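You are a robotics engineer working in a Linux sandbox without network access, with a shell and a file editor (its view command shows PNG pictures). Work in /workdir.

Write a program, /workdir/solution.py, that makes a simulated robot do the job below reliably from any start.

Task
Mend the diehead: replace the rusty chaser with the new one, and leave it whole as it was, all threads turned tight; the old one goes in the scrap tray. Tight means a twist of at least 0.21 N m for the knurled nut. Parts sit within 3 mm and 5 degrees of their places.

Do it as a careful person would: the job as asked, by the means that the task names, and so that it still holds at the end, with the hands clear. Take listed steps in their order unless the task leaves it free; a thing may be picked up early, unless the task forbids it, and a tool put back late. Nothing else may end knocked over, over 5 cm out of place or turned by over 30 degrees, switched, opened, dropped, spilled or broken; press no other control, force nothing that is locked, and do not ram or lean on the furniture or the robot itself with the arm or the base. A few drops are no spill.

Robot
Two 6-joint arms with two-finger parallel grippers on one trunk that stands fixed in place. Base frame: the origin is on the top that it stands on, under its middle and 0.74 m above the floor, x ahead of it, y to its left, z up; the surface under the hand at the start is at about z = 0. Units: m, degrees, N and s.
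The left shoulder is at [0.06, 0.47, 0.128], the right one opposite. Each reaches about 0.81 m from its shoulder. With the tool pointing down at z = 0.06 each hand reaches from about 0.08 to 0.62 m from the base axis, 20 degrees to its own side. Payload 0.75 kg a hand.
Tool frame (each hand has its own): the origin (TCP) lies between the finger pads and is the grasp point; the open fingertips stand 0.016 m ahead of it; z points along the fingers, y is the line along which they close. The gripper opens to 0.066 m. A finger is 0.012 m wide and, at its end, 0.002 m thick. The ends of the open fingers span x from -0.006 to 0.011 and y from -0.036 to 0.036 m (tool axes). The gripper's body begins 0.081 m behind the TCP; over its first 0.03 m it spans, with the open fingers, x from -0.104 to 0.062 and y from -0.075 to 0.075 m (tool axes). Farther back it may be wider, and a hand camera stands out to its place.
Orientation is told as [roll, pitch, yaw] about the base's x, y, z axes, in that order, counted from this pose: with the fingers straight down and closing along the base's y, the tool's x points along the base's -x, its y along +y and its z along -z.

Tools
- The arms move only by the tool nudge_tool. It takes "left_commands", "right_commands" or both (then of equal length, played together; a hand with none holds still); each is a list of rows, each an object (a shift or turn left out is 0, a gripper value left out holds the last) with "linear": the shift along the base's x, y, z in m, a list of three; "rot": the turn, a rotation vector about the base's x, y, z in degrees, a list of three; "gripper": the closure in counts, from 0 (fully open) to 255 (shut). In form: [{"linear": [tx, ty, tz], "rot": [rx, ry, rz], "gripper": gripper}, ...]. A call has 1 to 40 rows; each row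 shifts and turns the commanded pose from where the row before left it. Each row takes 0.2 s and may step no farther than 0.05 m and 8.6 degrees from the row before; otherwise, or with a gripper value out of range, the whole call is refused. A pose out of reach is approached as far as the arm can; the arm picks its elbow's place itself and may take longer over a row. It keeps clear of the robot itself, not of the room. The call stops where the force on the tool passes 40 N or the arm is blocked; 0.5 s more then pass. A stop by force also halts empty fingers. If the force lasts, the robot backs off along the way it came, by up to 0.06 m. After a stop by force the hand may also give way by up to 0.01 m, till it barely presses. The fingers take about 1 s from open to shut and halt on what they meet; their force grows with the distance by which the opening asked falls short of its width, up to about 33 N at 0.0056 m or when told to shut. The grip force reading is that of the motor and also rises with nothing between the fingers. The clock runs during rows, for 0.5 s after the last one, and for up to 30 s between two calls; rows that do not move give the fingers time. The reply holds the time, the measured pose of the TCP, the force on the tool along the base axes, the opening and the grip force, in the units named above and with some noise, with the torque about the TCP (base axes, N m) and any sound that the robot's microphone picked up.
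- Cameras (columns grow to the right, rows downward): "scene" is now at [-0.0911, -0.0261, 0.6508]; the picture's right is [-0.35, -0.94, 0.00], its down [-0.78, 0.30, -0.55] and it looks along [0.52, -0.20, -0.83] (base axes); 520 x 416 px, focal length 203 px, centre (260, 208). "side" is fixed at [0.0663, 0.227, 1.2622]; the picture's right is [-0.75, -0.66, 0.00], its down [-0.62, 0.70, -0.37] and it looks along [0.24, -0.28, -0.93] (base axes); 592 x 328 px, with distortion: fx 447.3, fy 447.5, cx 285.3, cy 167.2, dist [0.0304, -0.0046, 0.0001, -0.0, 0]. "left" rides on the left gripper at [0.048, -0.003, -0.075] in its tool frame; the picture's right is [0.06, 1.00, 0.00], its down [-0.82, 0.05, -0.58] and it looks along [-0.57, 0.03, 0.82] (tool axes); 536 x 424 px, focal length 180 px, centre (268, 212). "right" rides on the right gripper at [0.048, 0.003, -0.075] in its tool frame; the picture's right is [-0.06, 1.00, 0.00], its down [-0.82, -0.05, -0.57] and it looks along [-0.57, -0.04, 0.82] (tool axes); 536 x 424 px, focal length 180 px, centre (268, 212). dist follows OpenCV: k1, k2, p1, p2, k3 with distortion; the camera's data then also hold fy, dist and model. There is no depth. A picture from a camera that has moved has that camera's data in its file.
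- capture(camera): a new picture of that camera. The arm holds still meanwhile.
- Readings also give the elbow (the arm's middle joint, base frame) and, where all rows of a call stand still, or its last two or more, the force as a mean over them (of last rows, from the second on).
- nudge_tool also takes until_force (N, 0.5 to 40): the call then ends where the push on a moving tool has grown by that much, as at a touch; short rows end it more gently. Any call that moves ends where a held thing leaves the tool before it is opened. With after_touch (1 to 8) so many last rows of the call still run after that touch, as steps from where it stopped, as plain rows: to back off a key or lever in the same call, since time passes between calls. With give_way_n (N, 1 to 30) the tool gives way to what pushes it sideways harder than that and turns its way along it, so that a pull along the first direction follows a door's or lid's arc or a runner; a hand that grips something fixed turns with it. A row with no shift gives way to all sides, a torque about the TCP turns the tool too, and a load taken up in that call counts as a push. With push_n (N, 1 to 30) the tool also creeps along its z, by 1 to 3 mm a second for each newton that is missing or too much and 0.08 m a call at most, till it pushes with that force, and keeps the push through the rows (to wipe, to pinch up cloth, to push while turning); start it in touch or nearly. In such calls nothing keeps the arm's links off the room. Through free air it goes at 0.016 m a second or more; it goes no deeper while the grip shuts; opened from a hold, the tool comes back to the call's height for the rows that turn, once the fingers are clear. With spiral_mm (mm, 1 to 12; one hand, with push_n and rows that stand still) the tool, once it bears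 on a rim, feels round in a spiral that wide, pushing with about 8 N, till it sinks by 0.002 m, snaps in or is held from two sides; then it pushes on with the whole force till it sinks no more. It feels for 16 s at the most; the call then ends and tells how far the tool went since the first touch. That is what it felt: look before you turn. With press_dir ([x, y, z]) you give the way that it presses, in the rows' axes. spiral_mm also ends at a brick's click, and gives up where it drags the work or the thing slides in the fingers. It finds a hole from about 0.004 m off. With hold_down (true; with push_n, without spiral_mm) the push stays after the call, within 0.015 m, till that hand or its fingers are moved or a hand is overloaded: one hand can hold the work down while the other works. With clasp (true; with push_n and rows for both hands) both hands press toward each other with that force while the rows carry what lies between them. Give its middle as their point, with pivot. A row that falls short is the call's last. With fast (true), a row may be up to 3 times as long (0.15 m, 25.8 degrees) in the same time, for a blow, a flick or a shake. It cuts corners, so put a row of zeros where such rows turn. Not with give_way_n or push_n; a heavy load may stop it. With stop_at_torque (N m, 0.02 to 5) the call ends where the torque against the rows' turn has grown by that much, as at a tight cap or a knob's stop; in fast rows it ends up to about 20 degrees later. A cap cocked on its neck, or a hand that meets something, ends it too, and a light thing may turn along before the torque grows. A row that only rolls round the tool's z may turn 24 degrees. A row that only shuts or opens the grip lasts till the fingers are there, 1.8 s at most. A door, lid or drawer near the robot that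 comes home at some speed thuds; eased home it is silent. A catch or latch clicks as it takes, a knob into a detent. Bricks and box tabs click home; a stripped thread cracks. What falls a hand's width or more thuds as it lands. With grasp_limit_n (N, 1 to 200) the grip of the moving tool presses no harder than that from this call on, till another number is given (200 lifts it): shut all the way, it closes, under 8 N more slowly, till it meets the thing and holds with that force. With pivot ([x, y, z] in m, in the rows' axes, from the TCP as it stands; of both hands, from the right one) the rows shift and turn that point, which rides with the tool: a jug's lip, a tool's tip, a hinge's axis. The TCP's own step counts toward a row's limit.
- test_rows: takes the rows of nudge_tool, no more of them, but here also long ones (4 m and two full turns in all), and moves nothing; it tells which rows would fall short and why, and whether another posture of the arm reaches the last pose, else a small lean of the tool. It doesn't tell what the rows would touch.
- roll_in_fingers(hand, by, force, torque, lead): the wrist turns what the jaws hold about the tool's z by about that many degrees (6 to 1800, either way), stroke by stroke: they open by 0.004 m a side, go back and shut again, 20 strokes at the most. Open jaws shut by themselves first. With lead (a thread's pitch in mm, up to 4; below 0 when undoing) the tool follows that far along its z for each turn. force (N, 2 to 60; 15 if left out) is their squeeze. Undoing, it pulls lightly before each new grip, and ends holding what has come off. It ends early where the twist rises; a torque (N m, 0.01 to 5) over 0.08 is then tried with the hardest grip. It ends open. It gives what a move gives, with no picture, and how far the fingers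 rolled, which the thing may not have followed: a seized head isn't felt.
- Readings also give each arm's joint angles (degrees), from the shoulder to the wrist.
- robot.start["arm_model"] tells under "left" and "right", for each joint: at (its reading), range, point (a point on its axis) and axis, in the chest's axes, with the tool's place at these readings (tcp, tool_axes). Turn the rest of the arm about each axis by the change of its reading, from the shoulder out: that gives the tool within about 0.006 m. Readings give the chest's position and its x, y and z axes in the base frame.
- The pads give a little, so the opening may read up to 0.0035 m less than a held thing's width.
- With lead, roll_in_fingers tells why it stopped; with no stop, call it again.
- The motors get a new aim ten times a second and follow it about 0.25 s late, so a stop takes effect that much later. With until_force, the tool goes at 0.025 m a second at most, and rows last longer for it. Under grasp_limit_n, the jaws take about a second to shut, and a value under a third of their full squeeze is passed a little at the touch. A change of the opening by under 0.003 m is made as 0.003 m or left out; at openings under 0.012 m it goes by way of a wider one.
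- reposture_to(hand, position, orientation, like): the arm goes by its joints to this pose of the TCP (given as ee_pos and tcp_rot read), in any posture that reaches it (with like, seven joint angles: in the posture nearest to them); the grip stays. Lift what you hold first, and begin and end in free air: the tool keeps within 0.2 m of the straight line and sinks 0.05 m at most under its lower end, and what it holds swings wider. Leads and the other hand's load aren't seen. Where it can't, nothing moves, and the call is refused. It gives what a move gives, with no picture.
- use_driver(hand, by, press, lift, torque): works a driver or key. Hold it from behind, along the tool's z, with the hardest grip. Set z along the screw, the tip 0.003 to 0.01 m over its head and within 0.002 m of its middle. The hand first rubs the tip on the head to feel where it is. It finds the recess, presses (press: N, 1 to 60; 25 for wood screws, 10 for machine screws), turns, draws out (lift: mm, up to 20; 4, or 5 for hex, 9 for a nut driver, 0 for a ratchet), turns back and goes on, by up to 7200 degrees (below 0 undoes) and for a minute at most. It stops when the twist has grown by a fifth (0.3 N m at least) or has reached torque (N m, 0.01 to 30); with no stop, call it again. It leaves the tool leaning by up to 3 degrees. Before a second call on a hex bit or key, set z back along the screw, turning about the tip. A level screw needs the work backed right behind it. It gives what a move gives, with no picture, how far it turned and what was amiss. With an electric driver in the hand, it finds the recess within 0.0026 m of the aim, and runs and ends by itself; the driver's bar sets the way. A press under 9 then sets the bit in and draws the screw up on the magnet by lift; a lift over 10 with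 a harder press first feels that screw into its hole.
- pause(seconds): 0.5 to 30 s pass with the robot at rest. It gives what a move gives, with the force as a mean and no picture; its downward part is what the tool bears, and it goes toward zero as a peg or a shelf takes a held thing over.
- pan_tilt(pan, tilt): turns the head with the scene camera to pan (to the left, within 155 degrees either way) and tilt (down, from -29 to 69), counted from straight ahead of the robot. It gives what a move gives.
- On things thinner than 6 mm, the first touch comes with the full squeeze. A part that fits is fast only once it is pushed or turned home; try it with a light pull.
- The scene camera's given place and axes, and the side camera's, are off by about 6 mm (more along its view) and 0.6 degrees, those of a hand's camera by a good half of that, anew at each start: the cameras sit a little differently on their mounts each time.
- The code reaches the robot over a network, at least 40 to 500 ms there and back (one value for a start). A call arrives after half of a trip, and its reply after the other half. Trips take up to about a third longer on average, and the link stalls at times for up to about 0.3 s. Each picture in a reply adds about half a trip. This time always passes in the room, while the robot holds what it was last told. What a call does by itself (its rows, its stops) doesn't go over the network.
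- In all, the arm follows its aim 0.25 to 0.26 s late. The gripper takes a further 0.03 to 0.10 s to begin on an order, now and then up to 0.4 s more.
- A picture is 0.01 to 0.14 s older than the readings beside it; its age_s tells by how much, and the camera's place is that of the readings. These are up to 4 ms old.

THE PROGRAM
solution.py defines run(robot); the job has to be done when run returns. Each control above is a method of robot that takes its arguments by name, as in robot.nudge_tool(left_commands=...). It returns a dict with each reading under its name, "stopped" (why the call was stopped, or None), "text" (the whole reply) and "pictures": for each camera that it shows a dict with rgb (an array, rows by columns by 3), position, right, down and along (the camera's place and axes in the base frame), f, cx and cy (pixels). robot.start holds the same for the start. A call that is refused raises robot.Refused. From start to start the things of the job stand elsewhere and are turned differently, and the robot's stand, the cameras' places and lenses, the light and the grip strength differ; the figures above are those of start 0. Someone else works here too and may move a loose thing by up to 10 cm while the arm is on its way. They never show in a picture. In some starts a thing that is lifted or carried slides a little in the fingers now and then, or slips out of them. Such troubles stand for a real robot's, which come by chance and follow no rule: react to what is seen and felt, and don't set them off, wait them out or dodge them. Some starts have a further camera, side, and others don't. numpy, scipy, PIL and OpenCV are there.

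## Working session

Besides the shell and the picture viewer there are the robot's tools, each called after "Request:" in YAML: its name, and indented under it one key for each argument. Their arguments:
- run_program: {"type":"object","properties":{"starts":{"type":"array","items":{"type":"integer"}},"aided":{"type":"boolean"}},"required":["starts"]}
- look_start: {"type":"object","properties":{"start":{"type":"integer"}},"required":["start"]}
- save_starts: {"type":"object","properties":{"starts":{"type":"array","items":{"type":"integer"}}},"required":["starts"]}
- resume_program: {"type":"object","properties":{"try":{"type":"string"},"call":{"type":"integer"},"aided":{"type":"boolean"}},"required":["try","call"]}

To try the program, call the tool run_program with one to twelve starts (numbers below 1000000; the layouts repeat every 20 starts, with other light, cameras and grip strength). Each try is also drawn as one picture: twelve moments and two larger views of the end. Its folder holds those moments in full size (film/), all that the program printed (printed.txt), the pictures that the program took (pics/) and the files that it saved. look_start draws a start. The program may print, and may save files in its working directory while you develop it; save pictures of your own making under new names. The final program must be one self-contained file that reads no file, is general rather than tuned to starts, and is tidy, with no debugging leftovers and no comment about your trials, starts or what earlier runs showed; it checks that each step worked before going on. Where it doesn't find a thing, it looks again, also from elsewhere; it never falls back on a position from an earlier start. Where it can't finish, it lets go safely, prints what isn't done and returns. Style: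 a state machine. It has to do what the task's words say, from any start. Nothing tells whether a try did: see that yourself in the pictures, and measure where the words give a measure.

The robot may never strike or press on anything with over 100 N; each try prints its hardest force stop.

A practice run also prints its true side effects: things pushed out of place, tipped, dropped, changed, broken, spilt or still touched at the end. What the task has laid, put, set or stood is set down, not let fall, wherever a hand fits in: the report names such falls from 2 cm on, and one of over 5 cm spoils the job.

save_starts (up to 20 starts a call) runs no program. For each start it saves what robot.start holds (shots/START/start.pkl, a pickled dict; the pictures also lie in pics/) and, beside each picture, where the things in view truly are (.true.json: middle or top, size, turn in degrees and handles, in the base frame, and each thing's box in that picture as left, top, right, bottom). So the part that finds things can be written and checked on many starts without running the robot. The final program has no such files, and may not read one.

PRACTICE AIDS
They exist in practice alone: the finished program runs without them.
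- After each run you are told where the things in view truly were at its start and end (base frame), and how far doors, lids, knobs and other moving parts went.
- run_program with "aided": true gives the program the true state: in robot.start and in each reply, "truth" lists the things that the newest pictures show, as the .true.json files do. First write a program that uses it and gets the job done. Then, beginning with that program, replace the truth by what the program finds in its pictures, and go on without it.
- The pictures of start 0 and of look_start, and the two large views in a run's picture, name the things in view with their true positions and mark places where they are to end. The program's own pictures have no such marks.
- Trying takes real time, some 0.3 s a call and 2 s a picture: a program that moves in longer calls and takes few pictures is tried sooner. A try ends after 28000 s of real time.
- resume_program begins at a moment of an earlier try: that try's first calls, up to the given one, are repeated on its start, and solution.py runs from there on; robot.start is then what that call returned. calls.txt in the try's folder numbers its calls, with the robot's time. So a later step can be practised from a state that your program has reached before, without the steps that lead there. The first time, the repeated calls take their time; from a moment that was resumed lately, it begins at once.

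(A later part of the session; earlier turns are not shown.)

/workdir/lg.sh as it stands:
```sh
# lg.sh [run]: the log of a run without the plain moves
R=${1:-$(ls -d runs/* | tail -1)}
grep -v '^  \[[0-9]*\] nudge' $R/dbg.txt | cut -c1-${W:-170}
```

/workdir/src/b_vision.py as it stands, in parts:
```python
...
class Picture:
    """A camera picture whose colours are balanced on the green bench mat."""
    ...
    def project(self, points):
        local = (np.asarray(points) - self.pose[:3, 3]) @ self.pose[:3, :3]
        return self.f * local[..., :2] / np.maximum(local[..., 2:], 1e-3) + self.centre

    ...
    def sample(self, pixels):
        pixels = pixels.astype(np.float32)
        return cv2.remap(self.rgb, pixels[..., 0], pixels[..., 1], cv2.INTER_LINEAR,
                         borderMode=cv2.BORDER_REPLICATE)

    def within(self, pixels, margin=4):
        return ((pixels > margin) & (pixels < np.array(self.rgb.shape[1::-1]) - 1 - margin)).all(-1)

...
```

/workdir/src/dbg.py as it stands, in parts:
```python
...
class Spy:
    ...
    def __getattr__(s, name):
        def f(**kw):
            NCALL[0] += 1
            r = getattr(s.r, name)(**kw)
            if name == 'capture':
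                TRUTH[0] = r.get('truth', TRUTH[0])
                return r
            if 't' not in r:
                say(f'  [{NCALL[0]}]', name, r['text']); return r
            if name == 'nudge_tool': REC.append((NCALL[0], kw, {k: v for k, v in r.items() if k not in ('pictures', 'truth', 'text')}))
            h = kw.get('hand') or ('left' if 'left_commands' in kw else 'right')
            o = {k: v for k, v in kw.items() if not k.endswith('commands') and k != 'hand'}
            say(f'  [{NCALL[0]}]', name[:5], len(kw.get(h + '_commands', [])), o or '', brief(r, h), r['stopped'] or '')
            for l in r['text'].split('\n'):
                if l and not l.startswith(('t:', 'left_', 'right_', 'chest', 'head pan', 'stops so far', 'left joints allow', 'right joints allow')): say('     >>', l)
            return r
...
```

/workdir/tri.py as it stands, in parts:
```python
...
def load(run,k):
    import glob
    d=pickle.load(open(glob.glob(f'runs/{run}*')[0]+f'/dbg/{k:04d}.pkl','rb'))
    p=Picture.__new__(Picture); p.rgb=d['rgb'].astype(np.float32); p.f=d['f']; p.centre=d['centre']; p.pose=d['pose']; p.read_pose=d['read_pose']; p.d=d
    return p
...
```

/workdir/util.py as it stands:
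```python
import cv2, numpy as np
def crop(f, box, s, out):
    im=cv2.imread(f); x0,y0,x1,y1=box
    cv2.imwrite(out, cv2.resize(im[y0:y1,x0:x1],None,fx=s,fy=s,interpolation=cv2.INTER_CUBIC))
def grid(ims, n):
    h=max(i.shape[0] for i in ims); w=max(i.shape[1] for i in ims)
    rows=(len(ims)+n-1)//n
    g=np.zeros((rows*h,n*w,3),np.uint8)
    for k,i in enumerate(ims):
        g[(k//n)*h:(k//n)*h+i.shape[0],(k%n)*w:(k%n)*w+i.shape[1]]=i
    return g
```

Request:
resume_program:
  try: "018_start0"
  call: 632
  aided: true

```text
start 0: the program ran to its end; ended at 1345 s after 154 calls; force stops 0; side effects: dh nut2 is still touched; picture: runs/019_start0/film.png
truly, at the start (base frame, m): chaser middle [0.381, -0.091, 0.045], turned -45.0 degrees; chaser middle [0.381, -0.043, 0.045], turned 45.0 degrees; new chaser middle [0.265, -0.078, 0.015], turned -21.0 degrees; die head cover middle [0.357, -0.067, 0.07], turned -90.0 degrees; pipe guide middle [0.357, -0.067, 0.077], turned -90.0 degrees; knurled nut middle [0.357, -0.022, 0.086], turned -90.0 degrees; knurled nut middle [0.357, -0.112, 0.086], turned -90.0 degrees; scrap tray top [0.405, -0.219, 0.004], turned 15.0 degrees; stop rod middle [0.424, 0.15, 0.059], turned -90.0 degrees; taper shank middle [0.337, 0.19, 0.047], turned -90.0 degrees; planet pin middle [0.25, 0.135, 0.036], turned -90.0 degrees; planet pin middle [0.25, 0.182, 0.036], turned -90.0 degrees; sun gear spindle middle [0.424, 0.23, 0.058], turned -90.0 degrees; scrap tray middle [0.405, -0.219, 0.015], turned 15.0 degrees; planet pin middle [0.25, 0.229, 0.036], turned -90.0 degrees; blue banded die middle [0.27, -0.36, 0.011], turned -90.0 degrees
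truly, at the end (base frame, m): chaser middle [0.381, -0.091, 0.045], turned -45.0 degrees; chaser middle [0.381, -0.043, 0.045], turned 45.0 degrees; new chaser middle [0.333, -0.043, 0.045], turned 135.0 degrees; chaser middle [0.333, -0.091, 0.045], turned -135.0 degrees; die head cover middle [0.357, -0.067, 0.071], turned -90.0 degrees; pipe guide middle [0.186, -0.149, 0.014], turned -90.0 degrees; knurled nut middle [0.158, -0.213, 0.02], turned 56.0 degrees; knurled nut middle [0.357, -0.112, 0.086], turned 25.0 degrees; rusty chaser middle [0.404, -0.219, 0.019], turned 135.0 degrees; scrap tray top [0.405, -0.219, 0.004], turned 15.0 degrees; scrap tray middle [0.405, -0.219, 0.015], turned 15.0 degrees; planet pin middle [0.25, 0.229, 0.036], turned -90.0 degrees; rod buffer middle [0.25, 0.282, 0.023], turned -90.0 degrees; thrust collar middle [0.25, 0.338, 0.016], turned -90.0 degrees; planet pin middle [0.25, 0.182, 0.036], turned -90.0 degrees; flanged bush middle [0.25, 0.396, 0.021], turned -90.0 degrees
```

```bash
cd /workdir && sh lg.sh | grep -v 'look r\|COVER \[\|T knurled nut .-199\|settle' | head -120
```

```text
  ** dip [ 0.6 -0.5 -0.6] [-0.2 -0.1 -0.3] [-0.9, -2.6, 6.8]
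    T knurled nut [  0. -45.  93.] yaw 53.0 tilt 0
  ** spun 274.6 [-0.03, 0.29, 0.06] [  0.2 -44.2 108.9] [ 0.6 -0. ]
  back [  1.3 -44.4 108.9] [0.8 0.1]
        NUT [ -0.  -45.   73.5] axis [-0. -0.] yaw -0.0 
    T knurled nut [  0. -45.  93.] yaw 139.0 tilt 0
  ** spun 274.9 [0.02, 0.05, 0.03] [ -0.  -44.2 107.3] [1.2 0.2]
  back [  0.3 -45.9 107.4] [1.3 0.1]
        NUT [ -0.  -45.   72.4] axis [-0. -0.] yaw -0.0 
    T knurled nut [  0. -45.  92.] yaw -135.0 tilt 0
  ** spun 274.5 [0.0, -0.26, 0.04] [ -0.1 -45.  106.7] [ 0.3 -0. ]
  back [  2.9 -46.2 108. ] [0.4 0.2]
        NUT [ -0.  -45.   71.4] axis [-0. -0.] yaw -0.0 
    T knurled nut [  0. -45.  91.] yaw -50.0 tilt 0
  ** spun 274.6 [-0.15, -0.08, 0.06] [ -0.1 -45.5 107.7] [ 0.3 -0.2]
  back [ -0.1 -46.8 107.6] [ 0.2 -0.4]
        NUT [ -0.  -45.   70.5] axis [-0. -0.] yaw -0.0 
    T knurled nut [  0. -45.  90.] yaw 35.0 tilt 0
  ** spun 274.8 [-0.04, -0.15, 0.06] [  0.1 -44.5 105.6] [ 0.4 -0. ]
  back [  0.2 -45.7 105.8] [ 0.3 -0.1]
        NUT [ -0.  -45.   69.7] axis [-0. -0.] yaw -0.0 
    T knurled nut [  0. -45.  89.] yaw 121.0 tilt 0
  ** spun 274.6 [-0.05, -0.14, 0.04] [  0.1 -44.5 105. ] [0.5 0.1]
  back [  0.6 -45.3 105.3] [0.5 0.1]
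        NUT [ -0.  -45.   68.8] axis [-0. -0.] yaw -0.0 
    T knurled nut [  0. -45.  88.] yaw -153.0 tilt 0
  ** spun 274.5 [-0.05, -0.1, 0.03] [  0.2 -44.7 104.7] [0.5 0.3]
  back [  0.5 -46.  104.8] [0.3 0.1]
        NUT [ -0.  -45.   67.8] axis [-0. -0.] yaw -0.0 
    T knurled nut [  0. -45.  87.] yaw -67.0 tilt 0
     >> stopped in row 36 (right hand): the torque grew by the amount asked; the commanded pose is now the measured one
  ** spun 271.7 [0.0, 0.12, -0.11] [ -0.3 -45.5 102.6] [0.5 0.1]
        NUT [ -0.  -45.   65.9] axis [-0. -0.] yaw -0.0 
    T knurled nut [  0. -45.  86.] yaw 22.0 tilt 0
CK 722 
  ** step 3 1.9 [-0.01, 0.22, 0.19]
    T knurled nut [  0. -45.  86.] yaw 21.0 tilt 0
  ** step 6 4.9 [0.05, 0.29, 0.2]
    T knurled nut [  0. -45.  86.] yaw 18.0 tilt 0
  ** step 9 7.9 [0.0, 0.33, 0.19]
    T knurled nut [  0. -45.  86.] yaw 15.0 tilt 0
  ** step 12 10.7 [0.07, 0.29, 0.21]
    T knurled nut [  0. -45.  86.] yaw 12.0 tilt 0
  ** step 15 13.7 [0.03, 0.37, 0.21]
    T knurled nut [  0. -45.  86.] yaw 9.0 tilt 0
  ** step 18 16.3 [0.08, 0.27, 0.29]
    T knurled nut [  0. -45.  86.] yaw 7.0 tilt 0
  ** step 21 19.1 [-0.1, -0.05, 0.32]
    T knurled nut [  0. -45.  86.] yaw 4.0 tilt 0
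  ** step 24 21.9 [0.06, 0.15, 0.36]
    T knurled nut [  0. -45.  86.] yaw 1.0 tilt 0
  ** step 27 25.1 [0.07, 0.21, 0.36]
    T knurled nut [  0. -45.  86.] yaw -1.0 tilt 0
  ** step 30 27.6 [-0.06, 0.02, 0.36]
    T knurled nut [  0. -45.  86.] yaw -4.0 tilt 0
  ** step 33 30.5 [-0.1, -0.06, 0.43]
    T knurled nut [  0. -45.  86.] yaw -6.0 tilt 0
  ** step 36 33.4 [-0.02, 0.15, 0.48]
    T knurled nut [  0. -45.  86.] yaw -9.0 tilt 0
  ** step 39 36.1 [-0.19, 0.05, 0.49]
    T knurled nut [  0. -45.  86.] yaw -11.0 tilt 0
  ** step 42 38.7 [-0.08, -0.03, 0.49]
    T knurled nut [  0. -45.  86.] yaw -13.0 tilt 0
  ** step 45 41.8 [0.01, -0.03, 0.56]
    T knurled nut [  0. -45.  86.] yaw -15.0 tilt 0
  ** step -3 -1.3 [0.03, 0.05, -0.25]
    T knurled nut [  0. -45.  86.] yaw -16.0 tilt 0
  ** step -6 -3.5 [0.17, -0.06, -0.31]
    T knurled nut [  0. -45.  86.] yaw -14.0 tilt 0
  ** step -9 -6.6 [-0.02, -0.01, -0.34]
    T knurled nut [  0. -45.  86.] yaw -12.0 tilt 0
  ** step -12 -9.4 [0.14, -0.22, -0.35]
    T knurled nut [  0. -45.  86.] yaw -9.0 tilt 0
  ** step -15 -12.7 [0.36, -0.25, -0.33]
    T knurled nut [  0. -45.  86.] yaw -6.0 tilt 0
  ** step -18 -15.7 [0.41, -0.31, -0.29]
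    T knurled nut [  0. -45.  86.] yaw -3.0 tilt 0
  ** step -21 -19.0 [0.38, -0.23, -0.25]
    T knurled nut [  0. -45.  86.] yaw 0.0 tilt 0
  ** step -24 -22.4 [0.45, -0.3, -0.18]
    T knurled nut [  0. -45.  86.] yaw 3.0 tilt 0
  ** step -27 -25.4 [0.33, -0.19, -0.21]
    T knurled nut [  0. -45.  86.] yaw 6.0 tilt 0
  ** step -30 -28.6 [0.22, -0.16, -0.13]
    T knurled nut [  0. -45.  86.] yaw 9.0 tilt 0
  ** step -33 -31.9 [0.3, -0.12, -0.14]
    T knurled nut [  0. -45.  86.] yaw 13.0 tilt 0
  ** step -36 -35.0 [0.53, -0.14, -0.09]
    T knurled nut [  0. -45.  86.] yaw 15.0 tilt 0
  ** step -39 -38.0 [0.3, -0.1, -0.1]
    T knurled nut [  0. -45.  86.] yaw 19.0 tilt 0
  ** step -42 -41.1 [0.14, -0.07, -0.09]
    T knurled nut [  0. -45.  86.] yaw 22.0 tilt 0
  ** step -45 -44.2 [0.33, -0.1, -0.13]
    T knurled nut [  0. -45.  86.] yaw 25.0 tilt 0
```

```bash
cd /workdir && cat > t7.py <<'EOF'
from tri import *
ims=[]
X,Y=np.meshgrid(np.arange(0.56,-0.04,-0.002),np.arange(0.4,-0.4,-0.002),indexing='ij')
for k in (0,3,4,5,7,11,12,16,18,19,6,2):
    s=pickle.load(open(f'shots/{k}/start.pkl','rb')); p=Picture(s['pictures']['scene'])
    u=p.project(np.stack([X,Y,0*X],-1)); im=np.clip(p.sample(u)*p.within(u,0)[...,None],0,255).astype(np.uint8)[:,:,::-1].copy()
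    px=lambda x,y:(int((0.4-y)/0.002),int((0.56-x)/0.002))
    for sy in (0.47,-0.47): cv2.circle(im,px(0.06,sy),int(0.54/0.002),(255,255,0),1)
    cv2.circle(im,px(0,0),int(0.14/0.002),(0,255,255),1); cv2.putText(im,str(k),(4,16),0,0.6,(0,255,255),2)
    ims.append(im)
cv2.imwrite('v/a.png',grid(ims,4))
EOF
python3 t7.py; grep -A1 'look r' runs/017_start0/dbg.txt | grep 'COVER:' | head -4 | cut -c1-150
```

```text
  [427] look r at [-201.3   35.1  113. ] [ 0.  -0.4 90.9] d [-0.7  0.4 -0.4] [ 0.05  0.16 -0.01] BODY:30/48 COVER:128/132
  [434] look r at [-202.    32.5   25.6] [-0.2 -0.1 90.3] d [ 0.1 -0.   0.2] [-0.03 -0.05 -0.01] BODY:2/13 COVER:5/113
  [437] look r at [-202.    32.2   25.4] [-0.3 -0.1 90.3] d [ 0. -0.  0.] [-0.   -0.01 -0.  ] BODY:0/10 COVER:0/77
  [441] look r at [ -1.7   3.2 112.1] [-0.4 -0.6 90.5] d [ 0.6 -0.2 -0.1] [-0.06 -0.13 -0.06] BODY:73/73 COVER:0/76
```

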